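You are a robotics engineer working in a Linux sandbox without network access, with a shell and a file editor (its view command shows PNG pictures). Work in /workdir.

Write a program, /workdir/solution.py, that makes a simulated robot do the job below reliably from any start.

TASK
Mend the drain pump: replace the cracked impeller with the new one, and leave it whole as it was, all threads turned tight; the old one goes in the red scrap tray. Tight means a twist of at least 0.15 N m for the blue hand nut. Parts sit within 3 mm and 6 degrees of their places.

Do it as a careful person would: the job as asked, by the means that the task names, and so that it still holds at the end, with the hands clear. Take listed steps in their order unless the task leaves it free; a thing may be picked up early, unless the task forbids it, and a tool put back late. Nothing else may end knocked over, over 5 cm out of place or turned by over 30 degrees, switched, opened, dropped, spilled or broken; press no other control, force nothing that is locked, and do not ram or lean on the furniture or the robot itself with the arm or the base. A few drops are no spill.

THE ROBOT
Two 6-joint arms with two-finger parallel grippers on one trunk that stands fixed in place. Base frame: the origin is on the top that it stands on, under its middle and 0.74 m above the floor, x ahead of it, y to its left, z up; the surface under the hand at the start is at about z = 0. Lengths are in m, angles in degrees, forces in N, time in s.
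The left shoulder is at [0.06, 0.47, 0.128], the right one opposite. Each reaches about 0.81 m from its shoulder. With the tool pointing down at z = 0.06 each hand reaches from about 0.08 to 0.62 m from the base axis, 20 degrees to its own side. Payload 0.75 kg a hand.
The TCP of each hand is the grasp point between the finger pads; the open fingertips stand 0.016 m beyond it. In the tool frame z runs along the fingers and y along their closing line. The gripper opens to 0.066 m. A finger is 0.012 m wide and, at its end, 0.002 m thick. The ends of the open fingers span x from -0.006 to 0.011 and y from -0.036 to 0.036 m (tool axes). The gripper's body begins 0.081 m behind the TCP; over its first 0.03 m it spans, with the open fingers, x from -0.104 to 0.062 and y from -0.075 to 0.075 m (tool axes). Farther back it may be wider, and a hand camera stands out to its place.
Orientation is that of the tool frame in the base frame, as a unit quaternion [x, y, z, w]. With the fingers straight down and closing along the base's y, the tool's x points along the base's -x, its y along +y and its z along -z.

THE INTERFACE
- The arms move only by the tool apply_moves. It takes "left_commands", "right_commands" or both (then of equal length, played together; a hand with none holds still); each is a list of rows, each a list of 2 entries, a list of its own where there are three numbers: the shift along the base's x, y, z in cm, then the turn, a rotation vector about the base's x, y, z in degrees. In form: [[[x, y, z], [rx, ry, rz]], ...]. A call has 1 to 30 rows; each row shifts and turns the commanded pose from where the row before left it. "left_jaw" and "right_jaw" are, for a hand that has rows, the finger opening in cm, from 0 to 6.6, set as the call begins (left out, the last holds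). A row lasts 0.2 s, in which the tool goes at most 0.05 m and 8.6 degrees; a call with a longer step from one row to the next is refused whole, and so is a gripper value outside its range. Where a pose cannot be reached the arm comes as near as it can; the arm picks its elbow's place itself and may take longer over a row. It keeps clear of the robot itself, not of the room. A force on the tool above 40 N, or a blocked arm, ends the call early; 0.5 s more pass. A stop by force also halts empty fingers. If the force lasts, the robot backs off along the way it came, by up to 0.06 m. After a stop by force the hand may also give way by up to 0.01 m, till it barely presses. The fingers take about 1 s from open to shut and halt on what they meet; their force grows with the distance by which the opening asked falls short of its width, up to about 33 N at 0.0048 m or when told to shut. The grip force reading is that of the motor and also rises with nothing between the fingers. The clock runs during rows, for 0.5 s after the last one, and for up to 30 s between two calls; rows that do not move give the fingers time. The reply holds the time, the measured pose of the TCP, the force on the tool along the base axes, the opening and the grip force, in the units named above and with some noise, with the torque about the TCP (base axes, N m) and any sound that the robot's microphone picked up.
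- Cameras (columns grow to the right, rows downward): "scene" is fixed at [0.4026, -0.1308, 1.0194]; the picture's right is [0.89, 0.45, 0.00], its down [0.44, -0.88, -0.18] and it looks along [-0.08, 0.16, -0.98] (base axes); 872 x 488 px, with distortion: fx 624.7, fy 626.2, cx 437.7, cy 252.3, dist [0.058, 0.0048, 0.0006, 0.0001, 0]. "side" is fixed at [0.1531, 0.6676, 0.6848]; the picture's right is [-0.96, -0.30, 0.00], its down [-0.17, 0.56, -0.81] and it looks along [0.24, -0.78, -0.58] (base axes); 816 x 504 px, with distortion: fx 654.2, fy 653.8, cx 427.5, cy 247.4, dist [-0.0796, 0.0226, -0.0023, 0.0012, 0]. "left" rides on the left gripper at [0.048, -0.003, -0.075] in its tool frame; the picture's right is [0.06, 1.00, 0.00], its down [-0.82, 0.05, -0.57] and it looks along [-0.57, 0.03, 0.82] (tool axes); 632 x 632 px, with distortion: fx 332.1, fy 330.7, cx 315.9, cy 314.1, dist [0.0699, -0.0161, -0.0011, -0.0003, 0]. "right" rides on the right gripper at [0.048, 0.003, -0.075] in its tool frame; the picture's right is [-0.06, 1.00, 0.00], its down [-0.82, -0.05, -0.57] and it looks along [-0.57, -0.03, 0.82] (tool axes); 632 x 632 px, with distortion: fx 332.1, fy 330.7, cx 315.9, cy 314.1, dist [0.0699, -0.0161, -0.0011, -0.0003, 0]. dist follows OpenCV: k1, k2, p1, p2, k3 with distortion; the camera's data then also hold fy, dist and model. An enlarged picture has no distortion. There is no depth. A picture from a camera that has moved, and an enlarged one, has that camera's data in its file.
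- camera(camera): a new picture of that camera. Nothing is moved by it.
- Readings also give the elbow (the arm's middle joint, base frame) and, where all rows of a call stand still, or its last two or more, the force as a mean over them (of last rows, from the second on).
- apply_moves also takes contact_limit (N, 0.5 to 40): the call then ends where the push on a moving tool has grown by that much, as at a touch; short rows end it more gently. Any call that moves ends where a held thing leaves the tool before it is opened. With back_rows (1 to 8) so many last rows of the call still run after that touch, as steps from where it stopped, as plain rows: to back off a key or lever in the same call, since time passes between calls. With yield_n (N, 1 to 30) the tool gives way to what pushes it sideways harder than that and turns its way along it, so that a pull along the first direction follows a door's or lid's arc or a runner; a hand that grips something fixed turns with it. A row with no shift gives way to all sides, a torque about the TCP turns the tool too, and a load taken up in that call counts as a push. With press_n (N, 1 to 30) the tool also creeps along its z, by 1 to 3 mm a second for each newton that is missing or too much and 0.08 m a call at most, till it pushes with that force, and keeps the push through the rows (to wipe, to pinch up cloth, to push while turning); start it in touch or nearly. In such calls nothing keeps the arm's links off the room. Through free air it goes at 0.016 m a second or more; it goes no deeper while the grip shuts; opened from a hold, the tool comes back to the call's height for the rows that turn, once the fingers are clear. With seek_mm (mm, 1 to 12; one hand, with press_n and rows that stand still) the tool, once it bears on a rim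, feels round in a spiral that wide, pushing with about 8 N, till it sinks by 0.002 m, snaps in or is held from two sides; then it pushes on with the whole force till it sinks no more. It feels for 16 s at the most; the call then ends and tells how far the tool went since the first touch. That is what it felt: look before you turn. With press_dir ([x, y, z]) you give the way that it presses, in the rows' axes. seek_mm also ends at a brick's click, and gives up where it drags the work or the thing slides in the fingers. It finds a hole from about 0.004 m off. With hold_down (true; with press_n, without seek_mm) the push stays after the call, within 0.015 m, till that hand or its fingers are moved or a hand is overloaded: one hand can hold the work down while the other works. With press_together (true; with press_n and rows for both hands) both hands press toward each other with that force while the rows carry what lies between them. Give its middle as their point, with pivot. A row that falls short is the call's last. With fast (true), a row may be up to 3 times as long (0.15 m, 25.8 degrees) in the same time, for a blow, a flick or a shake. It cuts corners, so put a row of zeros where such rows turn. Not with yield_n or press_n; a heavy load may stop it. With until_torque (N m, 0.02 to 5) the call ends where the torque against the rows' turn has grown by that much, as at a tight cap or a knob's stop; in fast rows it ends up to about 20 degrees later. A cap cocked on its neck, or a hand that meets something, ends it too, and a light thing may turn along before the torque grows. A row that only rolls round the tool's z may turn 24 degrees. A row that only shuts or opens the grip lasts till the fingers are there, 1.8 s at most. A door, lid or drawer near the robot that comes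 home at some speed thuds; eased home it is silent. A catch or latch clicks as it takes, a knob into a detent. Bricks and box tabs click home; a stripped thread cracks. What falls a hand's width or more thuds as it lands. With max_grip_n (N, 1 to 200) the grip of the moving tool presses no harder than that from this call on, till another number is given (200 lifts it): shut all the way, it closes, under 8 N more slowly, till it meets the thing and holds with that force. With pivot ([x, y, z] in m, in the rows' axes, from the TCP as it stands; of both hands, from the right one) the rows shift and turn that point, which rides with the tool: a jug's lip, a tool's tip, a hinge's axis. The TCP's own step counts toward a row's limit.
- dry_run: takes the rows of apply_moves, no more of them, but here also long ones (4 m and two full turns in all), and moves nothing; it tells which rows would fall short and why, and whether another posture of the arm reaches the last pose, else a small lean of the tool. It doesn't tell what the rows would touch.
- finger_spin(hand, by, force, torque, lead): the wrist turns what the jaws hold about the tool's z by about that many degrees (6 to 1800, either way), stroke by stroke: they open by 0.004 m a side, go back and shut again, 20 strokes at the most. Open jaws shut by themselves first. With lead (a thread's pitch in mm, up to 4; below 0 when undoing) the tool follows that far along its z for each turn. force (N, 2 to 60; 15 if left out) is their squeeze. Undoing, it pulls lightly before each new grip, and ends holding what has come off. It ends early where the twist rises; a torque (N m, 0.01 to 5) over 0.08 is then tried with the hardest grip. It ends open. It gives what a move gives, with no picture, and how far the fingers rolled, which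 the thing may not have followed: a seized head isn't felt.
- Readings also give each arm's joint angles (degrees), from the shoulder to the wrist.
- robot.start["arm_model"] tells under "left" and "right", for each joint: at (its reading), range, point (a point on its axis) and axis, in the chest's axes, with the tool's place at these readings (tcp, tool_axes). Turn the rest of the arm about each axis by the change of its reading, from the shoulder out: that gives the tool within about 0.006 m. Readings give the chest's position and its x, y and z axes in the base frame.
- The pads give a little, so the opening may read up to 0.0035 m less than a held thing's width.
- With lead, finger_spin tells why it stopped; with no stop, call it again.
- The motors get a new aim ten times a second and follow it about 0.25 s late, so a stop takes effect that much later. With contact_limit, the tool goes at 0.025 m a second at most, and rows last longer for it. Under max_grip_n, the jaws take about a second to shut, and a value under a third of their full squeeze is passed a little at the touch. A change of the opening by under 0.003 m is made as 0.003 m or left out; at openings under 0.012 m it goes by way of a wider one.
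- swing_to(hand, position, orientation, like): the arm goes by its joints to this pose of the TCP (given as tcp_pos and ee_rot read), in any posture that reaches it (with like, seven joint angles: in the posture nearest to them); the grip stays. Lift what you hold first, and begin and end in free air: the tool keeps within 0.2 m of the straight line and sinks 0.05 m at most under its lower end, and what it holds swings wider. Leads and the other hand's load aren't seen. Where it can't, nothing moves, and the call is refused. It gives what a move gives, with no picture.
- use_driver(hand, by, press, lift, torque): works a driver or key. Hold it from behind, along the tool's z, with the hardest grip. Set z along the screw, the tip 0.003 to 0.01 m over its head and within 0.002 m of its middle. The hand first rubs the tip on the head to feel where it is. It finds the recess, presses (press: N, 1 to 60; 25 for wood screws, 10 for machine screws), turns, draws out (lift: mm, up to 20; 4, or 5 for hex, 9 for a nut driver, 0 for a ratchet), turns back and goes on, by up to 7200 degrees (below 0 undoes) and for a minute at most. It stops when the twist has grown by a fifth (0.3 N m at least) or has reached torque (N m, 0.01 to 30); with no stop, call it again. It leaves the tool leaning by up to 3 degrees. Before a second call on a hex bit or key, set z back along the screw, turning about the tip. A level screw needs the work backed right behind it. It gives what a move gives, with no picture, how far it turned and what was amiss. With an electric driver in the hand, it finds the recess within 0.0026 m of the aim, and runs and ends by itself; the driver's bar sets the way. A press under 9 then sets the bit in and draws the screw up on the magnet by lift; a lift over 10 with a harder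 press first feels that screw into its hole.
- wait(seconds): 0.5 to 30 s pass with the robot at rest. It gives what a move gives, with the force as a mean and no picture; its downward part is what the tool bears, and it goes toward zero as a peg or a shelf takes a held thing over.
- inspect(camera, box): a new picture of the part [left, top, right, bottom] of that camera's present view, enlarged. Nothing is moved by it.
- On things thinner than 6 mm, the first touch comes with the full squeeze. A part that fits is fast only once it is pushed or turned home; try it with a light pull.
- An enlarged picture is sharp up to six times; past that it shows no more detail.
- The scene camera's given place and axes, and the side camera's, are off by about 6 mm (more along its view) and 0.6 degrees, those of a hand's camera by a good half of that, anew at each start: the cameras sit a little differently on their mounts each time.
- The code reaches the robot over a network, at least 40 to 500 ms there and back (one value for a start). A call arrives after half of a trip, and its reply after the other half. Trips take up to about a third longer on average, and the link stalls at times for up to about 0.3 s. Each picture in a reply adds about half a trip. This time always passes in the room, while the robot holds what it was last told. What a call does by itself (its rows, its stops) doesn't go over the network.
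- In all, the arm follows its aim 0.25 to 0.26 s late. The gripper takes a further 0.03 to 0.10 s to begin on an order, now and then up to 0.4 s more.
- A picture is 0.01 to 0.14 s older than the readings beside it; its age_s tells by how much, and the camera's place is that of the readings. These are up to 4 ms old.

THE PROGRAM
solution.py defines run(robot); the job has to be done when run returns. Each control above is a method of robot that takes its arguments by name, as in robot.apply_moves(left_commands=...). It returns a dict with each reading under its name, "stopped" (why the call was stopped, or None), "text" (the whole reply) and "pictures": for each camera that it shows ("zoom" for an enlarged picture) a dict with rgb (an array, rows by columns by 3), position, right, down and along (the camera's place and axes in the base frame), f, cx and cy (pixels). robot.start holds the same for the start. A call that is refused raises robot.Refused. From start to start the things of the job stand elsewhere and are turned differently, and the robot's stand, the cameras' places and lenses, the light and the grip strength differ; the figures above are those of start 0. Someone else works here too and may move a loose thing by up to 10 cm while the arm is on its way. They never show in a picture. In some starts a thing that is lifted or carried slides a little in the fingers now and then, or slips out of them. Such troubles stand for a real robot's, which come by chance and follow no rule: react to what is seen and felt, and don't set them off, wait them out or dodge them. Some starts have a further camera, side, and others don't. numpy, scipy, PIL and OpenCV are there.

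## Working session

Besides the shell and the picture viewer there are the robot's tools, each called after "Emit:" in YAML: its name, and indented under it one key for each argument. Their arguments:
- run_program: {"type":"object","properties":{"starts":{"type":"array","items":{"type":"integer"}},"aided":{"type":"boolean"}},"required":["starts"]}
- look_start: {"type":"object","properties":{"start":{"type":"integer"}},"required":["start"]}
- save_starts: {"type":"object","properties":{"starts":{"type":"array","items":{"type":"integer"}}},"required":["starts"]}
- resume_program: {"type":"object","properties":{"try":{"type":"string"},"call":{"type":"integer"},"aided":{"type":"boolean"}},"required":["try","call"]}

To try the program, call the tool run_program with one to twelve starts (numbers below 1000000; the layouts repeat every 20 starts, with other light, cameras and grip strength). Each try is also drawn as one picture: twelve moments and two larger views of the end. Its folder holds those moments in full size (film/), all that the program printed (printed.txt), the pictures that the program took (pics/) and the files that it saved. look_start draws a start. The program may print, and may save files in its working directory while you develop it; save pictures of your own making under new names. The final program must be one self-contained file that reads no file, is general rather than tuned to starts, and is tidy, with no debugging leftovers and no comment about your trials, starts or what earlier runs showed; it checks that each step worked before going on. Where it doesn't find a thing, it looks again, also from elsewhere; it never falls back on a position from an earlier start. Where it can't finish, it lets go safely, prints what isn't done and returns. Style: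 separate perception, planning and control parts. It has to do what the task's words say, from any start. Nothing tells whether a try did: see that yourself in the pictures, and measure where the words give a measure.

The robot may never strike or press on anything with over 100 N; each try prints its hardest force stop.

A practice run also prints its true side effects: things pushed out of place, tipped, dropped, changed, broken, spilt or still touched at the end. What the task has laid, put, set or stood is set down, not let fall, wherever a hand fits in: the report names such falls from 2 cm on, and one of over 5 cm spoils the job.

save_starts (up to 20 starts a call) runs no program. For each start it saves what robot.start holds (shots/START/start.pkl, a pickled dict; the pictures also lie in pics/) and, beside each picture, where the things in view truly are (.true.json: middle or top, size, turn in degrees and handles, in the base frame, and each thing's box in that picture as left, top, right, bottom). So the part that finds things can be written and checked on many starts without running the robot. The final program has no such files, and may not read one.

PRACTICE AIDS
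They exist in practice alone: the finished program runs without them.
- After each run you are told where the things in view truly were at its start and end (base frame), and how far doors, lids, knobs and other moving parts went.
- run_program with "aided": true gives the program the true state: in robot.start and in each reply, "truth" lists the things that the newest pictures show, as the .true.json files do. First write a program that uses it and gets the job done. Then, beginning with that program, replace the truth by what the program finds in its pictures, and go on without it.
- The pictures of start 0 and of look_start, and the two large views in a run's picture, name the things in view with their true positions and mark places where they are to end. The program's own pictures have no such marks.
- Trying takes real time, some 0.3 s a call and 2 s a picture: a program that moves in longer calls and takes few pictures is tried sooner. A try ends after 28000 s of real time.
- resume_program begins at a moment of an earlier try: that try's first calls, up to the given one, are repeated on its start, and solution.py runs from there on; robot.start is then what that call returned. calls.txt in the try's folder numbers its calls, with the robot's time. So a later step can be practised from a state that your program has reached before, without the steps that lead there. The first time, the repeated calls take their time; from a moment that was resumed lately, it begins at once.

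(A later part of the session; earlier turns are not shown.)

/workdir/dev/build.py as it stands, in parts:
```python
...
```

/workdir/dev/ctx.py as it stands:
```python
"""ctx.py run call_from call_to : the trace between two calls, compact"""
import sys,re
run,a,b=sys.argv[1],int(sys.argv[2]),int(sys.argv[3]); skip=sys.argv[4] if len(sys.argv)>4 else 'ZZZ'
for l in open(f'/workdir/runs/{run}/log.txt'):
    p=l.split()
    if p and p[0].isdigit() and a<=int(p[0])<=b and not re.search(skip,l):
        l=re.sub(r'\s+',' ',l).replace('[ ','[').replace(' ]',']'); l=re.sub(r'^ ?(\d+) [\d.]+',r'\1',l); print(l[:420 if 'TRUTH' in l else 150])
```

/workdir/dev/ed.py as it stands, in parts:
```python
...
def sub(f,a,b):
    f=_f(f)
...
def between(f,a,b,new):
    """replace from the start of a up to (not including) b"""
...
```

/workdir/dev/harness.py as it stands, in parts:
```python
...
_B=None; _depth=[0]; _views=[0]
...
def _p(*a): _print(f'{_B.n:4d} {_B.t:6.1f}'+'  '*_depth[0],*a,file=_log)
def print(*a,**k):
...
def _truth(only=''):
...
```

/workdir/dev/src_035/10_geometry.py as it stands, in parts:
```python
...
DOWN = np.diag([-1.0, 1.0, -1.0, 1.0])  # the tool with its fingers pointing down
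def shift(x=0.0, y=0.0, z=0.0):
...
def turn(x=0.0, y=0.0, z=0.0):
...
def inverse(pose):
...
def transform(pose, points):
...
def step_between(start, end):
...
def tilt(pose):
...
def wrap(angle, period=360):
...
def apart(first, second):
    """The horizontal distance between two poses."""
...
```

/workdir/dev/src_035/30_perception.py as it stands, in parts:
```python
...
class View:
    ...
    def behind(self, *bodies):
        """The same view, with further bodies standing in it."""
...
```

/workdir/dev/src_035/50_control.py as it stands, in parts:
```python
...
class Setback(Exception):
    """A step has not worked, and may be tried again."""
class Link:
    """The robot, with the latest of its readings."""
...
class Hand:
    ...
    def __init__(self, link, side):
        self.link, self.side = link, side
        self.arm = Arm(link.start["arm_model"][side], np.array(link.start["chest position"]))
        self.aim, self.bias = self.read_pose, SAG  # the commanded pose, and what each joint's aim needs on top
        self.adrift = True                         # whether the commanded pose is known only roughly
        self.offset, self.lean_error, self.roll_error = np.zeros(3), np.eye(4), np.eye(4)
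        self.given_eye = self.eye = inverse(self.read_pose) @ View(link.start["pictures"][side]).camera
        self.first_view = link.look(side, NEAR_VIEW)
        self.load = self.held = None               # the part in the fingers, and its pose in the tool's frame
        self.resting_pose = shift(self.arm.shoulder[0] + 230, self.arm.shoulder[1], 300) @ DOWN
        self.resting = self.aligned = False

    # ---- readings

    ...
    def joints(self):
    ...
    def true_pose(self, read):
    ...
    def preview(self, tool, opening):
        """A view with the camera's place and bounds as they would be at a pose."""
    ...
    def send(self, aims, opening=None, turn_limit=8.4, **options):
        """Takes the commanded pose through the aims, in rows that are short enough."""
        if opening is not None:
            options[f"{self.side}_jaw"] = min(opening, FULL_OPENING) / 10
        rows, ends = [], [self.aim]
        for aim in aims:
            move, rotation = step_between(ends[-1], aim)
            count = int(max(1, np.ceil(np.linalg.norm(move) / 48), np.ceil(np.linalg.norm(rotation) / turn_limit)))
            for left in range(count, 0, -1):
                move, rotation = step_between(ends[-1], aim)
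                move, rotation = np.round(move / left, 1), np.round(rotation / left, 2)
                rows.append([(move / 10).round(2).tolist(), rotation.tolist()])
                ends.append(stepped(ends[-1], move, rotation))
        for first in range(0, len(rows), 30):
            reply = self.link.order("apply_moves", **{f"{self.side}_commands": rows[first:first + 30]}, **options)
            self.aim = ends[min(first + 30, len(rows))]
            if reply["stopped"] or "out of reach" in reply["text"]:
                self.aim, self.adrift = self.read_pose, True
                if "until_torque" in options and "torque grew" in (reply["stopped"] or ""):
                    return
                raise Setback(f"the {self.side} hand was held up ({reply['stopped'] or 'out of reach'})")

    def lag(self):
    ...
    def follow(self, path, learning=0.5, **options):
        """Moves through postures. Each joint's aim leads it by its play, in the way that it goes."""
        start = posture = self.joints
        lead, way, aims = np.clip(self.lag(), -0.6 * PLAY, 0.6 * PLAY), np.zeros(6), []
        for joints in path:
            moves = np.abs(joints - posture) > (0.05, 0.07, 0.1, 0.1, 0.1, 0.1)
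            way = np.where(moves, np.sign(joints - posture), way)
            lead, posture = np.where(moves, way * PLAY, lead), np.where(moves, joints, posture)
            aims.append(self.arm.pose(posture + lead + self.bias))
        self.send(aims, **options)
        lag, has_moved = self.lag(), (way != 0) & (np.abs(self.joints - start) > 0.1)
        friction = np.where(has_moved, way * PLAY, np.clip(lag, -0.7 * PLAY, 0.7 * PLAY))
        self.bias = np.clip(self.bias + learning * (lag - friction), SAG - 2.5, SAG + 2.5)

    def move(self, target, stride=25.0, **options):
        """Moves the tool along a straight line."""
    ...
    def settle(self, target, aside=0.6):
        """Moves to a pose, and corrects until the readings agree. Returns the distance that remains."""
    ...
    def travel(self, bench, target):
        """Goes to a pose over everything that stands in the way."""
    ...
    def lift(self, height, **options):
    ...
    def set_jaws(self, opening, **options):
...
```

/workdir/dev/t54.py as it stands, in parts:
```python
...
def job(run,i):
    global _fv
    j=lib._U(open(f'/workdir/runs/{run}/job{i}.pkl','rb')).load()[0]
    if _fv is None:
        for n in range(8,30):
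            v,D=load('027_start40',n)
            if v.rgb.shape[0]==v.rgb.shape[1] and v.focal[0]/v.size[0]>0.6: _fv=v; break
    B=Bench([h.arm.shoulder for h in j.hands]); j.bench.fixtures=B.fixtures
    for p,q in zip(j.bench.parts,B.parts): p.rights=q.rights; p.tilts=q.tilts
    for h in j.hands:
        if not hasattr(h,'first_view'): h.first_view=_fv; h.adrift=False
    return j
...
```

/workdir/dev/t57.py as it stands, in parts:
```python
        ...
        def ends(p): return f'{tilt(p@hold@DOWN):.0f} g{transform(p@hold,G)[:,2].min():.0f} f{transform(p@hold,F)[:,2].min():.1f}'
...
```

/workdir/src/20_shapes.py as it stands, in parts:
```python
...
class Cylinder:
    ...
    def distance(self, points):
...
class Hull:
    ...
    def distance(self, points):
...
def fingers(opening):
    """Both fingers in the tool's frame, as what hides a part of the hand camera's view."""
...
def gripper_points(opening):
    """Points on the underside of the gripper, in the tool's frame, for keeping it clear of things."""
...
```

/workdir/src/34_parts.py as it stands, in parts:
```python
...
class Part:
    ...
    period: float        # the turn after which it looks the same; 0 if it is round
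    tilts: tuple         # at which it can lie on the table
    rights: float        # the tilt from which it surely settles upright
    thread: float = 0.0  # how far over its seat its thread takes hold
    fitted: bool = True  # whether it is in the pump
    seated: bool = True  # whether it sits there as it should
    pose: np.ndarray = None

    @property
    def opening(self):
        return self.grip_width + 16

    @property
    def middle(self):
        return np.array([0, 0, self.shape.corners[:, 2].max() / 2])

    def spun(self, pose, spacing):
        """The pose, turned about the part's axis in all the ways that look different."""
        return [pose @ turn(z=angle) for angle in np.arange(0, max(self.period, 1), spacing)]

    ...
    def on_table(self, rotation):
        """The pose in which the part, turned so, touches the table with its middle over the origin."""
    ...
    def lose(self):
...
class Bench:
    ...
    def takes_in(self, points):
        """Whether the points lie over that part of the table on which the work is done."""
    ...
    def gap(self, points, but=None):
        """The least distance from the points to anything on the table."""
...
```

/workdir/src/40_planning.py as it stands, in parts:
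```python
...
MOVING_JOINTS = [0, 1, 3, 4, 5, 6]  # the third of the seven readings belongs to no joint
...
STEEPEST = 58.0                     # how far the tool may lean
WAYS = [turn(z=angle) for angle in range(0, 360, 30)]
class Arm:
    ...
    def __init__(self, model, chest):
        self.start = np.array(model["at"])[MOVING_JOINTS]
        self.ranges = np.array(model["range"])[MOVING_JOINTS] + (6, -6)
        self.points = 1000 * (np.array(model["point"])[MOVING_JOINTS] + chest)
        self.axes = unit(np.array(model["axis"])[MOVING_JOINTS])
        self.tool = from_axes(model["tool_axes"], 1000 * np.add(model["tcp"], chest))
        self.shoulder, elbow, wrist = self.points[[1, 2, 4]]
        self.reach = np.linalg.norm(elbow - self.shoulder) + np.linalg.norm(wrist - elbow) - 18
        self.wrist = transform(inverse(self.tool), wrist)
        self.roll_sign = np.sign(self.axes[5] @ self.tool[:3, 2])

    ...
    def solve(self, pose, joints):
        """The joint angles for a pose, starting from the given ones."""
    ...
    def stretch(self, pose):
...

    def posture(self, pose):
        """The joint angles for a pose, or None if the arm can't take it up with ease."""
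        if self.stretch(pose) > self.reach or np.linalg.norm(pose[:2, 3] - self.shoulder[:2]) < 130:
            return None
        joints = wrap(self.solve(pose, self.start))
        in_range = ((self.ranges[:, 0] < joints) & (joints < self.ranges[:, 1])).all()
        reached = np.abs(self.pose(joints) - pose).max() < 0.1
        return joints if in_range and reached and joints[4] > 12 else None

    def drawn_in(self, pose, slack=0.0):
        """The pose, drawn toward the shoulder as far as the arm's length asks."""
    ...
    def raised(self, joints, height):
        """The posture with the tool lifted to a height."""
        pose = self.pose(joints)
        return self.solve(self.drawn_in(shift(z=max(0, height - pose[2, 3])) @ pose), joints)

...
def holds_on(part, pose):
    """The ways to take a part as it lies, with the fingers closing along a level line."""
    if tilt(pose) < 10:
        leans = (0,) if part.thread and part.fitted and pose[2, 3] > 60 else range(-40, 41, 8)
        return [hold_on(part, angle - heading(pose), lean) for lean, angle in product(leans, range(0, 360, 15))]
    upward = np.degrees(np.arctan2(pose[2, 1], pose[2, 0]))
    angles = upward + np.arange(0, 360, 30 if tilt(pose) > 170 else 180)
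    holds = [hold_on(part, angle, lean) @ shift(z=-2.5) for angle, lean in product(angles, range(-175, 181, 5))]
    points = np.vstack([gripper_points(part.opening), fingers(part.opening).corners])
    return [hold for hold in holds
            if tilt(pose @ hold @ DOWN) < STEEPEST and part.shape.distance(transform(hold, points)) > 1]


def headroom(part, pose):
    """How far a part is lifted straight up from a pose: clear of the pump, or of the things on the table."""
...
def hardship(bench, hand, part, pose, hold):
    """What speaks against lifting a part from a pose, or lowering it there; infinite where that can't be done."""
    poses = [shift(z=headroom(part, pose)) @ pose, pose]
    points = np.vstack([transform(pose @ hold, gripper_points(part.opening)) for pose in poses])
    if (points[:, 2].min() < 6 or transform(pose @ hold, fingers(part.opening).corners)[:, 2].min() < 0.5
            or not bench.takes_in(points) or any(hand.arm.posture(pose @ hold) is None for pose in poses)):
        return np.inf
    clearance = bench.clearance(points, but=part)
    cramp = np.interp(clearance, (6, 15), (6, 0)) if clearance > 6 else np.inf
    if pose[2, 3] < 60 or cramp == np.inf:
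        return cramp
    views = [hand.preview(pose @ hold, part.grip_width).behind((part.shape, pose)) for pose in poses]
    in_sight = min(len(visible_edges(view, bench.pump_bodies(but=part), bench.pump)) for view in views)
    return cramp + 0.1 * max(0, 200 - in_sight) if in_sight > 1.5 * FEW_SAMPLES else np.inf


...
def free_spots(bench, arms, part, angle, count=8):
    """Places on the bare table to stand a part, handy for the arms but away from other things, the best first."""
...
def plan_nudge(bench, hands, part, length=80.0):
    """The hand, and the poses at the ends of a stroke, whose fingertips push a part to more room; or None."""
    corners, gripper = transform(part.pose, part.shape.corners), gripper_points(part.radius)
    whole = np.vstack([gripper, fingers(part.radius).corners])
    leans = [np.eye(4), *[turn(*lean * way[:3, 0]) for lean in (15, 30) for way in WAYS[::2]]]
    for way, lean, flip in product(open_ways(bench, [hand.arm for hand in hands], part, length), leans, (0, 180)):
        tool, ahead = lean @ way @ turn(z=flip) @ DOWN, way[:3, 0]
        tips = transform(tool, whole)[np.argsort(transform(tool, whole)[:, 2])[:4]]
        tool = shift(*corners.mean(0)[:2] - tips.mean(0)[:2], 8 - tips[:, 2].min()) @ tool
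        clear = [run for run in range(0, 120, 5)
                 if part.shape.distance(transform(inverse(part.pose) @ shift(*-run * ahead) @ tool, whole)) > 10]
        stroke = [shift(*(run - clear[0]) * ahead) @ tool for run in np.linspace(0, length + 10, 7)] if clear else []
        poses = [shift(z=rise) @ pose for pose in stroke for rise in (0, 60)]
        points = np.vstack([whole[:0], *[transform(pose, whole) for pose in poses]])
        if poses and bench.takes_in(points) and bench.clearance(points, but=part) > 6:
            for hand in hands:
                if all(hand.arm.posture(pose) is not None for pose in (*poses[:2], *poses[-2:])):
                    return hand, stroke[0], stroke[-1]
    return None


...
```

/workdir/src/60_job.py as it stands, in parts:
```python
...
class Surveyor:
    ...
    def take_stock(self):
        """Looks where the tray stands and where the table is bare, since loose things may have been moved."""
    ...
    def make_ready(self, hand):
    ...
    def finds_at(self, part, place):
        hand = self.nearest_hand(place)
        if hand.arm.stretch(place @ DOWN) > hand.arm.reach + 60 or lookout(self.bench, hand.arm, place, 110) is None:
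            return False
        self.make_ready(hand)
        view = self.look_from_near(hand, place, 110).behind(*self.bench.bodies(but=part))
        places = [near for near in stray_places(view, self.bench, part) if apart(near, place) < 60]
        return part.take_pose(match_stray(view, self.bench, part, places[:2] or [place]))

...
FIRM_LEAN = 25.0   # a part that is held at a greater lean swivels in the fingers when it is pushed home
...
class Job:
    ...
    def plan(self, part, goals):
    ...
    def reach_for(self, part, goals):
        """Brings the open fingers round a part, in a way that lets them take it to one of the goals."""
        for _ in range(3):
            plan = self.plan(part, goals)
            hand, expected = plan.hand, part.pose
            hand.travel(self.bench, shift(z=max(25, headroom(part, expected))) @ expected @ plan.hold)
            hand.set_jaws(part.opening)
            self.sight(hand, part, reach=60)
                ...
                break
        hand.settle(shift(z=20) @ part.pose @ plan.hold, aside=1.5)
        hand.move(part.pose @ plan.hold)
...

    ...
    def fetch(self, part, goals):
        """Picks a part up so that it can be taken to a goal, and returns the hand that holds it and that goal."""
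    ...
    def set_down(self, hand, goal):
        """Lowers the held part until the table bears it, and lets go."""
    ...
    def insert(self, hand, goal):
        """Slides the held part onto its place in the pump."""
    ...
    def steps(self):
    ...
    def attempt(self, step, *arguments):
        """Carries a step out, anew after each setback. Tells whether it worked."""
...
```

```bash
cd /workdir && cat > /tmp/p5.py <<'E'
from ed import *
# holds on lying parts: a proper check against the part's own body, and a way in along the fingers
sub('40_planning','''    points = np.vstack([gripper_points(part.opening), fingers(part.opening).corners])
    return [hold for hold in holds
            if tilt(pose @ hold @ DOWN) < STEEPEST and part.shape.distance(transform(hold, points)) > 1]
''','''    blades, points = fingers(part.opening), gripper_points(part.opening)
    return [hold for hold in holds
            if tilt(pose @ hold @ DOWN) < STEEPEST and part.shape.distance(transform(hold, points)) > 1
            and blades.distance(transform(inverse(hold), part.shape.corners)) > 1.5]


def backed_off(tool, pose, distance):
    """The tool's pose on its way to or from a part: over one that stands, back along the fingers from one that lies."""
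    return shift(z=distance) @ tool if tilt(pose) < 60 else tool @ shift(z=-distance)
''')
between('40_planning','    poses = [shift(z=headroom(part, pose)) @ pose, pose]\n','    if pose[2, 3] < 60 or cramp == np.inf:','''    tool, rise = pose @ hold, headroom(part, pose)
    tools = [tool, shift(z=rise) @ tool, backed_off(tool, pose, rise)]
    points = np.vstack([transform(each, gripper_points(part.opening)) for each in tools])
    if (points[:, 2].min() < 6 or transform(tool, fingers(part.opening).corners)[:, 2].min() < 0.5
            or not bench.takes_in(points) or any(hand.arm.posture(each) is None for each in tools)):
        return np.inf
    clearance = bench.clearance(points, but=part)
    cramp = np.interp(clearance, (6, 15), (6, 0)) + 40 * hand.failed_to_reach(tool) if clearance > 6 else np.inf
''')
sub('40_planning','''    views = [hand.preview(pose @ hold, part.grip_width).behind((part.shape, pose)) for pose in poses]
''','''    views = [hand.preview(each, part.grip_width).behind((part.shape, each @ inverse(hold))) for each in tools[:2]]
''')
sub('40_planning','for lean in (15, 30) for way','for lean in (15, 30, 45) for way')
sub('50_control','''        self.resting = self.aligned = False
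''','''        self.resting = self.aligned = False
        self.unreached = []                        # the poses that the arm has fallen short of
''')
sub('50_control','''    @property
    def pose(self):
        return self.true_pose(self.read_pose)
''','''    def failed_to_reach(self, tool):
        return any(apart(tool, other) < 50 and np.linalg.norm(step_between(tool, other)[1]) < 20
                   for other in self.unreached)

    @property
    def pose(self):
        return self.true_pose(self.read_pose)
''')
sub('50_control','''                    return
                raise Setback(f"the {self.side} hand was held up''','''                    return
                if not reply["stopped"]:
                    self.unreached.append(ends[-1])
                raise Setback(f"the {self.side} hand was held up''')
sub('60_job','hand.travel(self.bench, shift(z=max(25, headroom(part, expected))) @ expected @ plan.hold)','hand.travel(self.bench, backed_off(expected @ plan.hold, expected, max(25, headroom(part, expected))))')
sub('60_job','hand.settle(shift(z=20) @ part.pose @ plan.hold, aside=1.5)','hand.settle(backed_off(part.pose @ plan.hold, part.pose, 20), aside=1.5)')
sub('60_job','''else None
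        hand.lift(45)
''','''else None
        hand.move(backed_off(hand.pose, goal, 45))
''')
sub('60_job','if apart(near, place) < 60]','if apart(near, place) < 100]')
E
PYTHONPATH=dev python3 /tmp/p5.py && cat dev/ed.py && sed -i "s/h.first_view=_fv; h.adrift=False/h.first_view=_fv; h.adrift=False\n        h.unreached=[]/" dev/t54.py && python3 dev/t72.py | tail -22 && sed -n '/^def hardship/,/^def transfers/p' src/40_planning.py
```

```text
def _f(f):
    f=f if f.endswith('.py') else f+'.py'
    return '/workdir/src/'+f if '/' not in f else f
def sub(f,a,b):
    f=_f(f)
    s=open(f).read(); assert s.count(a)==1,(f,s.count(a),a); open(f,'w').write(s.replace(a,b))
def between(f,a,b,new):
    """replace from the start of a up to (not including) b"""
    f=_f(f)
    s=open(f).read(); assert s.count(a)==1,(f,s.count(a),a); i=s.index(a); j=s.index(b,i+len(a)) if b else len(s); open(f,'w').write(s[:i]+new+s[j:])
  lean -42 yaw -180 tips  7.4 body 20.4 at  6.3 along  6.3 plumb  0.8
  lean -37 yaw -180 tips  7.7 body 22.0 at  5.3 along  5.3 plumb  0.7
  lean -32 yaw -180 tips  8.1 body 23.5 at  4.0 along  4.0 plumb  0.7
  lean -27 yaw -180 tips  8.5 body 25.0 at  2.7 along  2.7 plumb  0.7
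  lean -22 yaw -180 tips  9.0 body 26.4 at  1.5 along  1.5 plumb  1.0
  lean -37 yaw    0 tips 11.4 body 22.9 at  2.8 along  2.8 plumb -1.3
  lean -42 yaw    0 tips 11.4 body 14.3 at  3.5 along  3.5 plumb -1.1
  lean -47 yaw    0 tips 11.4 body  2.0 at  3.7 along  3.7 plumb -0.8
sieve
  lean -57 yaw -180 tips 10.1 body  4.1 at  8.5 along  8.0 plumb -2.1
  lean -52 yaw -180 tips 10.2 body 12.4 at  6.9 along  6.9 plumb -2.1
  lean -47 yaw -180 tips 10.4 body 20.8 at  5.7 along  5.7 plumb -2.1
  lean -42 yaw -180 tips 10.6 body 23.6 at  3.5 along  3.5 plumb -2.1
  lean -37 yaw -180 tips 10.9 body 25.2 at  1.5 along  1.5 plumb -2.1
  lean -42 yaw    0 tips 14.9 body 17.8 at  2.4 along  2.4 plumb -2.1
  lean -47 yaw    0 tips 14.8 body  5.4 at  5.1 along  5.1 plumb -2.1
cracked impeller
  lean -52 yaw -180 tips  0.6 body  2.8 at  3.3 along  3.3 plumb -1.3
  lean -47 yaw -180 tips  0.8 body 11.1 at  2.6 along  2.6 plumb -1.2
  lean -42 yaw -180 tips  1.0 body 14.0 at  1.8 along  1.8 plumb -1.2
  lean -37 yaw -180 tips  1.3 body 15.6 at  1.2 along  1.2 plumb -1.2
  lean -42 yaw    0 tips  5.6 body  8.5 at  1.3 along  1.3 plumb -1.3
def hardship(bench, hand, part, pose, hold):
    """What speaks against lifting a part from a pose, or lowering it there; infinite where that can't be done."""
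    tool, rise = pose @ hold, headroom(part, pose)
    tools = [tool, shift(z=rise) @ tool, backed_off(tool, pose, rise)]
    points = np.vstack([transform(each, gripper_points(part.opening)) for each in tools])
    if (points[:, 2].min() < 6 or transform(tool, fingers(part.opening).corners)[:, 2].min() < 0.5
            or not bench.takes_in(points) or any(hand.arm.posture(each) is None for each in tools)):
        return np.inf
    clearance = bench.clearance(points, but=part)
    cramp = np.interp(clearance, (6, 15), (6, 0)) + 40 * hand.failed_to_reach(tool) if clearance > 6 else np.inf
    if pose[2, 3] < 60 or cramp == np.inf:
        return cramp
    views = [hand.preview(each, part.grip_width).behind((part.shape, each @ inverse(hold))) for each in tools[:2]]
    in_sight = min(len(visible_edges(view, bench.pump_bodies(but=part), bench.pump)) for view in views)
    return cramp + 0.1 * max(0, 200 - in_sight) if in_sight > 1.5 * FEW_SAMPLES else np.inf


def transfers(bench, hands, part, start, goals):
```

```bash
cd /workdir && cat > dev/e_lay.py <<'E'

def experiment(job):
    b=job.bench; rng=np.random.default_rng(int(abs(np.sum(_B.start['pictures']['scene']['position'])*1e6)))
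    for i,(_,step,a) in enumerate(job.steps()[:5]):
        if not job.attempt(step,*a): return print('FAILED early')
    for part in (b.new_impeller,b.sieve,b.cover,b.new_impeller):
        def lay():
            job.eyes.take_stock()
            spots=[s for h in job.hands for s in free_spots(b,[h.arm],part,0,count=40)]
            spots=[spots[k] for k in rng.permutation(len(spots))[:3]]; ways=[turn(z=rng.uniform(0,360)) for _ in range(3)]
            def goals(arm,hold):
                spin=turn(z=np.degrees(np.arctan2(hold[0,1],hold[1,1])))
                return [s@w@part.on_table(turn(y=t)@spin) for s in spots for w in ways for t in (88,-88)]
            hand,goal=job.fetch(part,goals); job.set_down(hand,goal)
        def stand():
            job.eyes.take_stock()
            spots={h.arm:free_spots(b,[h.arm],part,0) for h in job.hands}
            job.set_down(*job.fetch(part,lambda arm,hold:[s@w for s in spots[arm][:2] for w in WAYS] if tilt(hold@DOWN)<FIRM_LEAN else []))
        _p('=== lay',part.name)
        if not job.attempt(lay): return print('FAILED to lay',part.name)
        _truth(); print('lies',part.name,None if part.pose is None else (np.round(part.pose[:2,3]),round(tilt(part.pose)),round(np.degrees(np.arctan2(*part.pose[1::-1,2])))))
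        _p('=== stand',part.name)
        if not job.attempt(stand): print('FAILED to stand',part.name); job.attempt(job.free_hands)
        _truth()
    print('DONE')
E
python3 dev/build.py dev exp=dev/e_lay.py
```

```text
(no output)
```

Emit:
run_program:
  starts: [80,81,88,97]
  aided: true

```text
start 80: the program ran to its end; ended at 462 s after 339 calls; force stops 0; side effects: dp new is still touched; picture: runs/039_start80/film.png
truly, at the start (base frame, m): new impeller middle [0.47, -0.011, 0.014], turned -56.0 degrees; fluff sieve middle [0.33, 0.05, 0.103], turned -90.0 degrees; pump cover middle [0.33, 0.05, 0.121], turned -90.0 degrees; blue hand nut middle [0.33, 0.116, 0.113], turned -90.0 degrees; blue hand nut middle [0.33, -0.016, 0.113], turned -90.0 degrees; red scrap tray top [0.441, -0.142, 0.003], turned -90.0 degrees; red scrap tray middle [0.441, -0.142, 0.018], turned -90.0 degrees
truly, at the end (base frame, m): new impeller middle [0.232, -0.193, 0.269], turned -47.0 degrees; fluff sieve middle [0.402, 0.237, 0.015], turned -90.0 degrees; pump cover middle [0.137, 0.096, 0.027], turned -90.0 degrees; blue hand nut middle [0.256, 0.237, 0.013], turned -159.0 degrees; blue hand nut middle [0.18, -0.082, 0.013], turned -158.0 degrees; cracked impeller middle [0.33, 0.05, 0.092], turned -90.0 degrees; red scrap tray top [0.441, -0.142, 0.003], turned -90.0 degrees; red scrap tray middle [0.441, -0.142, 0.018], turned -90.0 degrees
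317 Setback: the right hand was held up (out of reach).
320 Setback: the right hand was held up (out of reach).
323 Setback: the right hand was held up (out of reach).
326 Setback: the right hand was held up (out of reach).
329 Setback: the right hand was held up (out of reach).
332 Setback: the right hand was held up (out of reach).
335 Setback: the right hand was held up (out of reach).
338 Setback: the right hand was held up (out of reach).
339 FAILED to lay new impeller

start 81: the program ran to its end; ended at 1660 s after 1150 calls; force stops 1, the hardest at 40 N; side effects: none; picture: runs/039_start81/film.png
truly, at the start (base frame, m): new impeller middle [0.227, -0.075, 0.014], turned 140.0 degrees; fluff sieve middle [0.33, 0.05, 0.103], turned -90.0 degrees; pump cover middle [0.33, 0.05, 0.121], turned -90.0 degrees; blue hand nut middle [0.33, 0.116, 0.113], turned -90.0 degrees; blue hand nut middle [0.33, -0.016, 0.113], turned -90.0 degrees; red scrap tray top [0.417, -0.151, 0.003], turned 41.0 degrees; red scrap tray middle [0.417, -0.151, 0.018], turned 41.0 degrees
truly, at the end (base frame, m): new impeller middle [0.474, 0.335, 0.026], turned 15.0 degrees; fluff sieve middle [0.104, 0.102, 0.015], turned -79.0 degrees; pump cover middle [0.324, 0.26, 0.027], turned -91.0 degrees; blue hand nut middle [0.182, 0.182, 0.013], turned -162.0 degrees; blue hand nut middle [0.139, -0.02, 0.013], turned -158.0 degrees; cracked impeller middle [0.33, 0.05, 0.092], turned -90.0 degrees; red scrap tray top [0.417, -0.151, 0.003], turned 41.0 degrees; red scrap tray middle [0.417, -0.151, 0.018], turned 41.0 degrees; leaflet middle [0.657, -0.02, 0.133], turned -83.0 degrees
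328 lies new impeller (array([ 173., -196.]), 132, -76)
344 Setback: the right hand was held up (stopped in row 1 (right hand): the force on the tool passed its limit at 40 N (the readings a
371 Setback: no hand could take the new impeller to its place from where it lay.
401 Setback: the right hand has come to bear on something.
417 Setback: the new impeller isn't where it was.
554 lies sieve (array([520., 352.]), 127, -140)
677 lies cover (array([478., 311.]), 117, 62)
820 Setback: the new impeller is nowhere to be seen.
838 Setback: no hand could take the new impeller to its place from where it lay.
890 Setback: the new impeller is nowhere to be seen.
940 Setback: the new impeller is nowhere to be seen.
990 Setback: the new impeller is nowhere to be seen.
1043 Setback: the new impeller is nowhere to be seen.
1096 Setback: the new impeller is nowhere to be seen.
1149 Setback: the new impeller is nowhere to be seen.
1150 FAILED to lay new impeller

start 88: the program ran to its end; ended at 1244 s after 972 calls; force stops 0; side effects: none; picture: runs/039_start88/film.png
truly, at the start (base frame, m): new impeller middle [0.1, 0.106, 0.014], turned -21.0 degrees; fluff sieve middle [0.23, 0.1, 0.103], turned -90.0 degrees; pump cover middle [0.23, 0.1, 0.121], turned -90.0 degrees; blue hand nut middle [0.23, 0.166, 0.113], turned -90.0 degrees; blue hand nut middle [0.23, 0.034, 0.113], turned -90.0 degrees; red scrap tray top [0.23, -0.24, 0.003], turned -90.0 degrees; leaflet middle [0.48, 0.2, 0.133], turned -104.0 degrees; red scrap tray middle [0.23, -0.24, 0.018], turned -90.0 degrees
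truly, at the end (base frame, m): new impeller middle [0.301, -0.421, 0.014], turned -62.0 degrees; fluff sieve middle [0.264, -0.079, 0.015], turned -180.0 degrees; pump cover middle [0.401, -0.164, 0.027], turned -91.0 degrees; blue hand nut middle [0.283, 0.299, 0.013], turned -135.0 degrees; blue hand nut middle [0.32, 0.382, 0.013], turned -16.0 degrees; cracked impeller middle [0.23, 0.1, 0.092], turned -90.0 degrees; red scrap tray top [0.23, -0.24, 0.003], turned -90.0 degrees; red scrap tray middle [0.23, -0.24, 0.018], turned -90.0 degrees; leaflet middle [0.48, 0.2, 0.133], turned -104.0 degrees
311 lies new impeller (array([216., 236.]), 133, 109)
318 Setback: the left hand was held up (out of reach).
345 Setback: the fingers didn't close on the new impeller.
374 Setback: no hand could take the new impeller to its place from where it lay.
402 Setback: no hand could take the new impeller to its place from where it lay.
531 lies sieve (array([ 512., -365.]), 124, -82)
648 lies cover (array([ 369., -360.]), 117, -32)
765 lies new impeller (array([ 392., -363.]), 133, 40)
781 Setback: the fingers didn't close on the new impeller.
808 Setback: the fingers didn't close on the new impeller.
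834 Setback: the fingers didn't close on the new impeller.
860 Setback: the fingers didn't close on the new impeller.
886 Setback: the fingers didn't close on the new impeller.
913 Setback: the fingers didn't close on the new impeller.
939 Setback: the fingers didn't close on the new impeller.
965 Setback: the fingers didn't close on the new impeller.
966 FAILED to stand new impeller
972 DONE

start 97: the program ran to its end; ended at 1318 s after 861 calls; force stops 0; side effects: none; picture: runs/039_start97/film.png
truly, at the start (base frame, m): new impeller middle [0.305, -0.084, 0.014], turned -148.0 degrees; fluff sieve middle [0.23, 0.1, 0.103], turned -90.0 degrees; pump cover middle [0.23, 0.1, 0.121], turned -90.0 degrees; blue hand nut middle [0.23, 0.166, 0.113], turned -90.0 degrees; blue hand nut middle [0.23, 0.034, 0.113], turned -90.0 degrees; red scrap tray top [0.23, -0.24, 0.003], turned -90.0 degrees; red scrap tray middle [0.23, -0.24, 0.018], turned -90.0 degrees; leaflet middle [0.549, 0.016, 0.133], turned -72.0 degrees
truly, at the end (base frame, m): new impeller middle [0.416, -0.291, 0.014], turned -73.0 degrees; fluff sieve middle [0.379, 0.547, 0.022], turned -128.0 degrees; pump cover middle [0.38, 0.361, 0.027], turned -89.0 degrees; blue hand nut middle [0.279, 0.303, 0.013], turned -133.0 degrees; blue hand nut middle [0.1, 0.204, 0.013], turned -14.0 degrees; cracked impeller middle [0.23, 0.1, 0.092], turned -90.0 degrees; red scrap tray top [0.23, -0.24, 0.003], turned -90.0 degrees; red scrap tray middle [0.23, -0.24, 0.018], turned -90.0 degrees; leaflet middle [0.549, 0.016, 0.133], turned -72.0 degrees
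325 lies new impeller (array([ 366., -120.]), 132, -153)
346 Setback: no hand could take the new impeller to its place from where it lay.
375 Setback: no hand could take the new impeller to its place from where it lay.
408 Setback: the fingers didn't close on the new impeller.
435 Setback: the fingers didn't close on the new impeller.
463 Setback: no hand could take the new impeller to its place from where it lay.
486 Setback: no hand could take the new impeller to its place from where it lay.
509 Setback: no hand could take the new impeller to its place from where it lay.
549 Setback: the new impeller is nowhere to be seen.
550 FAILED to stand new impeller
567 Setback: the sieve isn't where it was.
644 Setback: the sieve is nowhere to be seen.
680 Setback: the sieve is nowhere to be seen.
716 Setback: the sieve is nowhere to be seen.
752 Setback: the sieve is nowhere to be seen.
788 Setback: the sieve is nowhere to be seen.
824 Setback: the sieve is nowhere to be seen.
860 Setback: the sieve is nowhere to be seen.
861 FAILED to lay sieve
```

```bash
cd /workdir && python3 dev/ctx.py 039_start80 305 324 'search|TRUTH' | cut -c1-220; echo; python3 dev/ctx.py 039_start88 311 346 'search|TRUTH|step miss|>|corr' | cut -c1-220; python3 dev/ctx.py 039_start88 765 781 'TRUTH|step miss|>|corr' | cut -c1-220;  python3 dev/ctx.py 039_start81 328 345 'TRUTH|>|corr' | cut -c1-220; ls runs/039_start80 | grep -v pkl
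```

```text
312 settle miss [-0.1 0.5 0.7] [0.1 0.2 0.1] 
312 > pick_up new impeller 
315 step miss [-0.1 -1. -5.5] z 68.6 F [0.6 0.1 -3.3] 
316 > set_down right w=14.7 
317 !! Setback: the right hand was held up (out of reach). 
318 > free_hands 
320 !! Setback: the right hand was held up (out of reach). 
321 > free_hands 
323 !! Setback: the right hand was held up (out of reach). 
324 > free_hands 

311 !! lies new impeller (array([216., 236.]), 133, 109) 
311 === stand new impeller 
313 travel left [290. 470.1 300.] lean[0. 0.] yaw0 miss [2.2 1.5 -2.9] bias [-0.1 -0.3 -0.7 0.1 0.4 0.1] 
318 !! Setback: the left hand was held up (out of reach). 
324 travel left [290. 470.1 300.] lean[0. 0.] yaw0 miss [-2.1 0.6 4.] bias [-0.1 -0.7 -0.5 -0.1 0.2 -0.8] 
330 travel left [206.1 101.5 195.] lean[0. 0.] yaw0 miss [-0.8 -1.9 1.] bias [0. -1.1 -0.4 0.2 -0. -0.1] 
333 travel left [198.8 285. 52.2] lean[12.8 -36.6] yaw-71 miss [-0.3 1.4 -5.] bias [0. -0.3 -0.3 0. -0.1 0.2] 
340 settle miss [0.1 0.2 -0.8] [0.1 0.3 0.3] 
343 settle miss [0.1 -0.5 -0.3] [0.1 0.1 0.3] 
345 !! Setback: the fingers didn't close on the new impeller. 
765 !! lies new impeller (array([392., -363.]), 133, 40) 
765 === stand new impeller 
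767 travel right [290. -469.9 300.] lean[0. 0.] yaw0 miss [0.7 -0.6 -1.6] bias [0.2 -0.4 -0.8 -0.1 0.1 0.1] 
772 travel right [432.2 -329.1 53.5] lean[-30. -25.6] yaw40 miss [2.6 1.2 0.8] bias [0. -1.1 -0.6 -0.2 0.2 -0.1] 
774 search#148 IMPELLER 1 q=0.78 n=160 d [0.2 0.4 -2.2] [0.1 0.1 0.3] at [392.4 -362.7 24.6] 
776 settle miss [1. 0.2 -1.4] [-0.1 0.1 0.1] 
778 search#149 IMPELLER 1 q=0.87 n=148 d [-0.9 0.3 -0.7] [0.2 -0.1 -0.5] at [391.6 -362.4 23.9] 
779 settle miss [-0.1 -0.3 0.5] [-0.1 -0.1 0.2] 
781 !! Setback: the fingers didn't close on the new impeller. 
328 !! lies new impeller (array([173., -196.]), 132, -76) 
328 === stand new impeller 
330 travel right [290. -470.1 300.] lean[0. 0.] yaw0 miss [1.9 -1.1 -1.4] bias [-0.7 -0.7 0. 0.2 -0.1 -0.6] 
335 travel right [186.4 -245.8 52.9] lean[-9.6 37.2] yaw-76 miss [-1.2 0.5 2.3] bias [0.2 -0.8 -0.3 0.4 -0.4 0.] 
337 search#37 IMPELLER 1 q=0.87 n=159 d [-18.9 4.1 1.5] [2.3 0.7 0.3] at [154.5 -191.5 26.4] 
339 travel right [167.7 -242.2 52.7] lean[-10.1 38.8] yaw105 miss [-1. -0.2 -1.9] bias [-0.3 -0.2 -0.2 0.3 0.1 -0.4] 
341 search#38 IMPELLER 1 q=0.79 n=163 d [0.6 -1.7 -3.8] [-0.1 1. 1.4] at [155.1 -193.2 22.5] 
343 settle miss [0.5 0.7 0.2] [0.2 -0.2 -0.2] 
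344 STOP stopped in row 1 (right hand): the force on the tool passed its limit at 40 N (the readings are from after the stop); the commanded pose is n
344 !! Setback: the right hand was held up (stopped in row 1 (right hand): the force on the tool passed its limit at 40 N (the readings are from after
calls.txt
film
film.png
log.txt
pics
printed.txt
solution.py
```

```bash
cd /workdir && grep -E '^ *(30[0-9]|29[0-9]) ' runs/039_start80/log.txt | grep -E 'plan|travel' | cut -c1-200; ls runs/039_start80/pics | tail -3; python3 - <<'E'
import sys; sys.path.insert(0,'dev')
from t54 import *
j=job('039_start80',0) if os.path.exists('runs/039_start80/job0.pkl') else job('037_start80',5)
a=j.hands[1].arm; print(a.ranges.T, a.start, a.shoulder,a.reach)
E
cat > dev/e_reach.py <<'E'

_order0=Link.order
def _order(self,control,**a):
    r=_order0(self,control,**a)
    if 'out of reach' in r['text']: _p('REACH',[l[:400] for l in r['text'].splitlines() if 'reach' in l],r['left_joint angles'],r['right_joint angles'])
    return r
Link.order=_order
E
cat dev/e_reach.py >> dev/harness.py
```

```text
 296  416.8   travel left [290.  469.8 300. ] lean[0. 0.] yaw0 miss [ 2.   0.1 -3.6] bias [ 0.1 -0.4 -0.5  0.1  0.2  0.1]
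 299  416.8     plan ('right', '[471.6 -13.5  28.5] lean[-0.  36.8] yaw90', '->', '[ 245.  -185.4   32.7] lean[-13.9 -40.2] yaw71', False)
 301  424.7     travel right [471.6 -13.5  73.5] lean[-0.  36.8] yaw90 miss [ 0.9 -1.6  0.6] bias [ 0.  -1.5 -0.3  0.6 -0.1 -0.1]
378_zoom.png
381_zoom.json
381_zoom.png
[[-169.  -98.    8. -169.  -99. -169.]
 [ 169.   64.  172.  169.  120.  169.]] [ 60.43  20.72  47.62   0.01 112.37  60.28] [  60.  -470.2  128. ] 587.8524977642322
```

View /workdir/runs/039_start80/film.png

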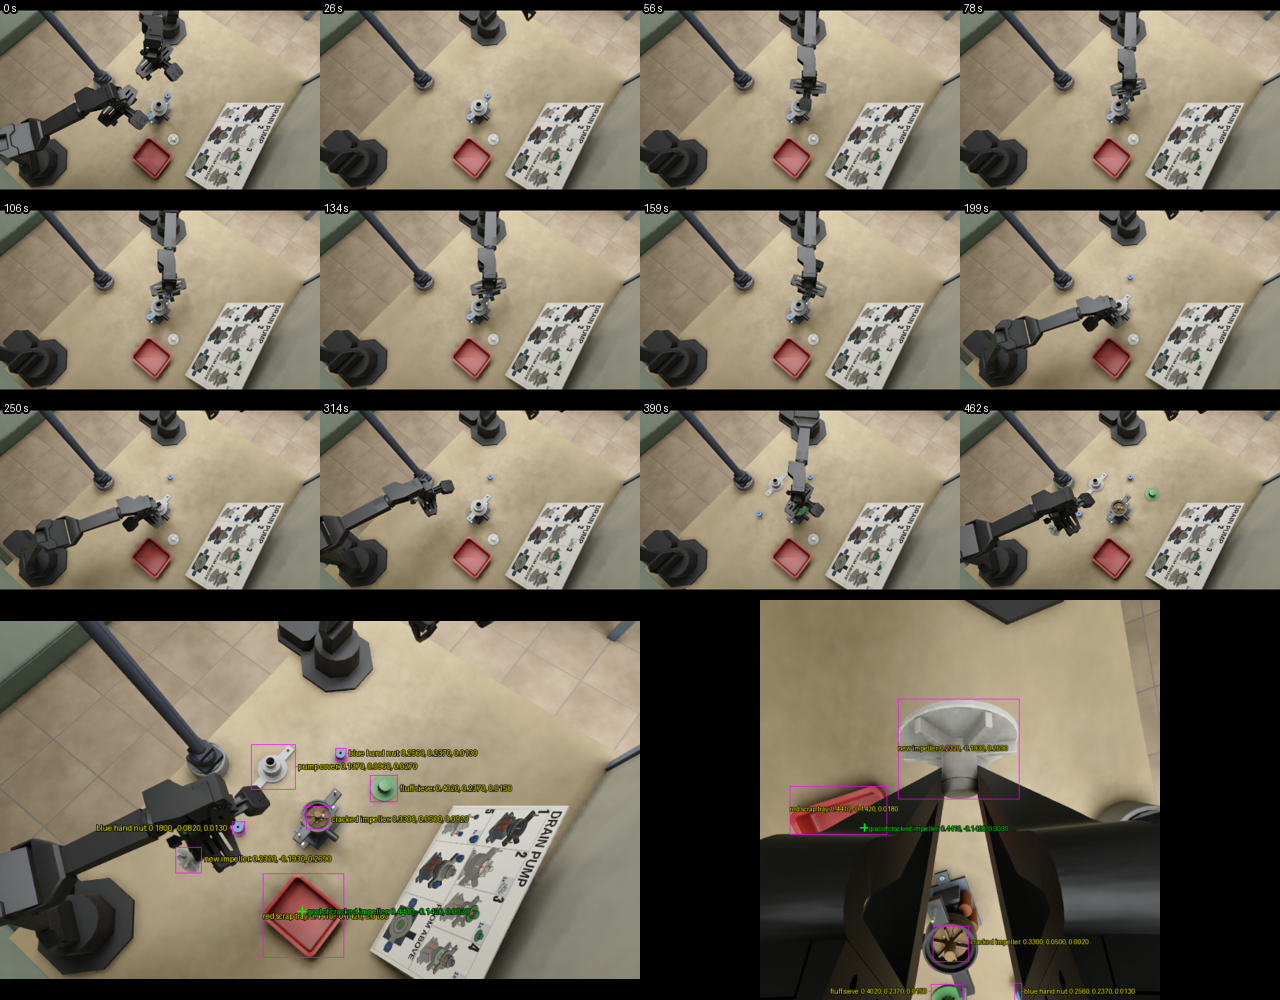

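```bash
cd /workdir && cat > /tmp/p6.py <<'E'
from ed import *
sub('40_planning','''[MOVING_JOINTS] + (6, -6)
''','''[MOVING_JOINTS]
''')
sub('40_planning','''    def posture(self, pose):
''','''    def in_range(self, joints, margin=3.0):
        """The nearest joint angles that keep a margin to their ends."""
        return np.clip(joints, *(self.ranges + (margin, -margin)).T)

    def posture(self, pose):
''')
sub('40_planning','''        joints = wrap(self.solve(pose, self.start))
        in_range = ((self.ranges[:, 0] < joints) & (joints < self.ranges[:, 1])).all()
        reached = np.abs(self.pose(joints) - pose).max() < 0.1
        return joints if in_range and reached and joints[4] > 12 else None
''','''        joints = self.in_range(wrap(self.solve(pose, self.start)), margin=6)
        return joints if np.abs(self.pose(joints) - pose).max() < 0.1 and joints[4] > 12 else None
''')
sub('40_planning','return self.solve(self.drawn_in(shift(z=max(0, height - pose[2, 3])) @ pose), joints)','return self.in_range(self.solve(self.drawn_in(shift(z=max(0, height - pose[2, 3])) @ pose), joints))')
sub('50_control','aims.append(self.arm.pose(posture + lead + self.bias))','aims.append(self.arm.pose(self.arm.in_range(posture + lead + self.bias)))')
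sub('40_planning','''    blades, points = fingers(part.opening), gripper_points(part.opening)
    return [hold for hold in holds
            if tilt(pose @ hold @ DOWN) < STEEPEST and part.shape.distance(transform(hold, points)) > 1
            and blades.distance(transform(inverse(hold), part.shape.corners)) > 1.5]
''','''    blades, points = fingers(part.grip_width + 6), gripper_points(part.opening)
    return [hold for hold in holds
            if tilt(pose @ hold @ DOWN) < STEEPEST and part.shape.distance(transform(hold, points)) > 1
            and blades.distance(transform(inverse(hold), part.shape.corners)) > 2]
''')
E
PYTHONPATH=dev python3 /tmp/p6.py && python3 dev/t72.py
cat > dev/e_tip.py <<'E'

def experiment(job):
    b=job.bench; rng=np.random.default_rng(int(abs(np.sum(_B.start['pictures']['scene']['position'])*1e6)))
    job.attempt(job.eyes.survey); part=b.new_impeller
    def lay():
        job.eyes.take_stock()
        spots=[s for h in job.hands for s in free_spots(b,[h.arm],part,0,count=40) if b.gap(transform(s,part.shape.corners),part)>90]
        spots=[spots[k] for k in rng.permutation(len(spots))[:3]]; ways=[turn(z=rng.uniform(0,360)) for _ in range(3)]
        def goals(arm,hold):
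            spin=turn(z=np.degrees(np.arctan2(hold[0,1],hold[1,1])))
            return [s@w@part.on_table(turn(y=t)@spin) for s in spots for w in ways for t in (88,-88)]
        hand,goal=job.fetch(part,goals); job.set_down(hand,goal)
    for lean,rise,low in VARIANTS:
        if part.pose is None: job.attempt(job.eyes.search_for,part)
        if tilt(part.pose)<60 and not job.attempt(lay): return print('FAILED to lay')
        was=part.pose; way=turn(z=np.degrees(np.arctan2(*-was[1::-1,2]))); ahead=way[:3,0]; opening=1.25*part.radius
        C=transform(was,part.shape.corners); whole=np.vstack([gripper_points(opening),fingers(opening).corners])
        for hand,flip in product(sorted(job.hands,key=lambda h:h.arm.stretch(was@DOWN)),(0,180)):
            tool=way@turn(y=-lean)@turn(z=flip)@DOWN; P=transform(tool,whole); P[:,2]-=P[:,2].min()
            back=((C-C.mean(0))@-ahead).max()+(P[P[:,2]<45]@ahead).max()+8
            start=shift(*(transform(was,part.middle)-back*ahead)[:2],low-transform(tool,whole)[:,2].min())@tool
            end=shift(*(ahead*(back+1.5*part.radius))[:2],rise)@start
            if all(hand.arm.posture(shift(z=z)@p) is not None and b.clearance(transform(p,whole),part)>5 for p in (start,end) for z in (0,50)): break
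        else: print('no stroke',lean); continue
        def push():
            job.eyes.make_ready(hand); hand.travel(b,shift(z=50)@start); hand.set_jaws(opening); hand.settle(start,aside=1.5); hand.move(end,stride=5,learning=0); hand.lift(50)
        job.attempt(push); part.lose(); job.attempt(job.eyes.search_for,part)
        print('lean',lean,'rise',rise,'low',low,'flip',flip,'tilt',round(tilt(was)),'->',round(tilt(part.pose)),np.round(transform(inverse(way),(part.pose-was)[:3]@(*part.middle,1))))
VARIANTS=[(0,0,8),(0,25,8),(20,0,8),(20,25,8),(0,0,25),(0,25,15),(30,25,8),(-20,25,15)]
E
python3 dev/build.py dev exp=dev/e_tip.py
```

```text
hand nut
  lean -55 yaw  180 tips  3.9 body  1.1 at  7.7 along  7.6 plumb  7.6
  lean -50 yaw  180 tips  4.0 body  9.5 at  7.7 along  7.6 plumb  7.6
  lean -45 yaw  180 tips  4.2 body 16.4 at  7.8 along  7.6 plumb  7.6
  lean -40 yaw  180 tips  4.4 body 18.0 at  7.8 along  7.6 plumb  7.6
  lean  40 yaw -180 tips  9.3 body 17.2 at  7.6 along  7.6 plumb  7.6
  lean  45 yaw -180 tips  9.5 body  5.1 at  7.6 along  7.6 plumb  7.6
  lean  55 yaw    0 tips  3.9 body  1.1 at  7.7 along  7.6 plumb  7.6
  lean  50 yaw    0 tips  4.0 body  9.5 at  7.7 along  7.6 plumb  7.6
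  lean  45 yaw    0 tips  4.2 body 16.4 at  7.8 along  7.6 plumb  7.6
  lean  40 yaw    0 tips  4.4 body 18.0 at  7.8 along  7.6 plumb  7.6
  lean -40 yaw   -0 tips  9.3 body 17.2 at  7.6 along  7.6 plumb  7.6
  lean -45 yaw   -0 tips  9.5 body  5.1 at  7.6 along  7.6 plumb  7.6
cover
  lean -57 yaw  180 tips  7.0 body  0.9 at  7.2 along  7.2 plumb  0.4
  lean -52 yaw -180 tips  7.0 body  9.2 at  7.5 along  7.5 plumb  0.7
  lean -47 yaw -180 tips  7.2 body 17.6 at  7.9 along  7.9 plumb  0.7
  lean -42 yaw -180 tips  7.4 body 20.4 at  6.3 along  6.3 plumb  0.8
  lean -37 yaw -180 tips  7.7 body 22.0 at  5.3 along  5.3 plumb  0.7
  lean -32 yaw -180 tips  8.1 body 23.5 at  4.0 along  4.0 plumb  0.7
  lean -37 yaw    0 tips 11.4 body 22.9 at  2.8 along  2.8 plumb -1.3
  lean -42 yaw    0 tips 11.4 body 14.3 at  3.5 along  3.5 plumb -1.1
  lean -47 yaw    0 tips 11.4 body  2.0 at  3.7 along  3.7 plumb -0.8
sieve
  lean -57 yaw -180 tips 10.1 body  4.1 at  8.5 along  8.0 plumb -2.1
  lean -52 yaw -180 tips 10.2 body 12.4 at  6.9 along  6.9 plumb -2.1
  lean -47 yaw -180 tips 10.4 body 20.8 at  5.7 along  5.7 plumb -2.1
  lean -42 yaw -180 tips 10.6 body 23.6 at  3.5 along  3.5 plumb -2.1
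  lean -42 yaw    0 tips 14.9 body 17.8 at  2.4 along  2.4 plumb -2.1
  lean -47 yaw    0 tips 14.8 body  5.4 at  5.1 along  5.1 plumb -2.1
cracked impeller
  lean -52 yaw -180 tips  0.6 body  2.8 at  3.3 along  3.3 plumb -1.3
```

Emit:
run_program:
  starts: [82,94]
  aided: true

```text
start 82: the program ran to its end; ended at 228 s after 119 calls; force stops 0; side effects: none; picture: runs/040_start82/film.png
truly, at the start (base frame, m): new impeller middle [0.097, -0.111, 0.014], turned 160.0 degrees; fluff sieve middle [0.28, 0.05, 0.103], turned -90.0 degrees; pump cover middle [0.28, 0.05, 0.121], turned -90.0 degrees; blue hand nut middle [0.28, 0.116, 0.113], turned -90.0 degrees; blue hand nut middle [0.28, -0.016, 0.113], turned -90.0 degrees; red scrap tray top [0.28, -0.29, 0.003], turned -90.0 degrees; red scrap tray middle [0.28, -0.29, 0.018], turned -90.0 degrees; leaflet middle [0.66, 0.093, 0.133], turned -88.0 degrees
truly, at the end (base frame, m): new impeller middle [0.069, 0.048, 0.014], turned -11.0 degrees; fluff sieve middle [0.28, 0.05, 0.103], turned -90.0 degrees; pump cover middle [0.28, 0.05, 0.121], turned -90.0 degrees; blue hand nut middle [0.28, 0.116, 0.113], turned -90.0 degrees; blue hand nut middle [0.28, -0.016, 0.113], turned -90.0 degrees; red scrap tray top [0.28, -0.29, 0.003], turned -90.0 degrees; red scrap tray middle [0.28, -0.29, 0.018], turned -90.0 degrees
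42 Setback: the new impeller isn't where it was.
106 lean 0 rise 0 low 8 flip 180 tilt 131 -> 131 [53. -1. -1.]
106 no stroke 0
119 lean 20 rise 0 low 8 flip 180 tilt 131 -> 131 [51. -2.  0.]
119 no stroke 20
119 no stroke 0
119 no stroke 0
119 no stroke 30
119 no stroke -20

start 94: the program ran to its end; ended at 486 s after 331 calls; force stops 0; side effects: none; picture: runs/040_start94/film.png
truly, at the start (base frame, m): new impeller middle [0.152, -0.047, 0.014], turned -173.0 degrees; fluff sieve middle [0.18, 0.1, 0.103], turned -90.0 degrees; pump cover middle [0.18, 0.1, 0.121], turned -90.0 degrees; blue hand nut middle [0.18, 0.166, 0.113], turned -90.0 degrees; blue hand nut middle [0.18, 0.034, 0.113], turned -90.0 degrees; red scrap tray top [0.18, -0.24, 0.003], turned -90.0 degrees; leaflet middle [0.512, 0.081, 0.133], turned -78.0 degrees; red scrap tray middle [0.18, -0.24, 0.018], turned -90.0 degrees
truly, at the end (base frame, m): new impeller middle [0.407, 0.44, 0.014], turned 99.0 degrees; fluff sieve middle [0.18, 0.1, 0.103], turned -90.0 degrees; pump cover middle [0.18, 0.1, 0.121], turned -90.0 degrees; blue hand nut middle [0.18, 0.166, 0.113], turned -90.0 degrees; blue hand nut middle [0.18, 0.034, 0.113], turned -90.0 degrees; red scrap tray top [0.18, -0.24, 0.003], turned -90.0 degrees; red scrap tray middle [0.18, -0.24, 0.018], turned -90.0 degrees; leaflet middle [0.512, 0.081, 0.133], turned -78.0 degrees
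36 Setback: the new impeller isn't where it was.
111 Setback: the new impeller is nowhere to be seen.
151 Setback: no hand could take the new impeller to its place from where it lay.
186 Setback: the new impeller is nowhere to be seen.
222 Setback: the new impeller is nowhere to be seen.
258 Setback: the new impeller is nowhere to be seen.
294 Setback: the new impeller is nowhere to be seen.
330 Setback: the new impeller is nowhere to be seen.
331 FAILED to lay
```

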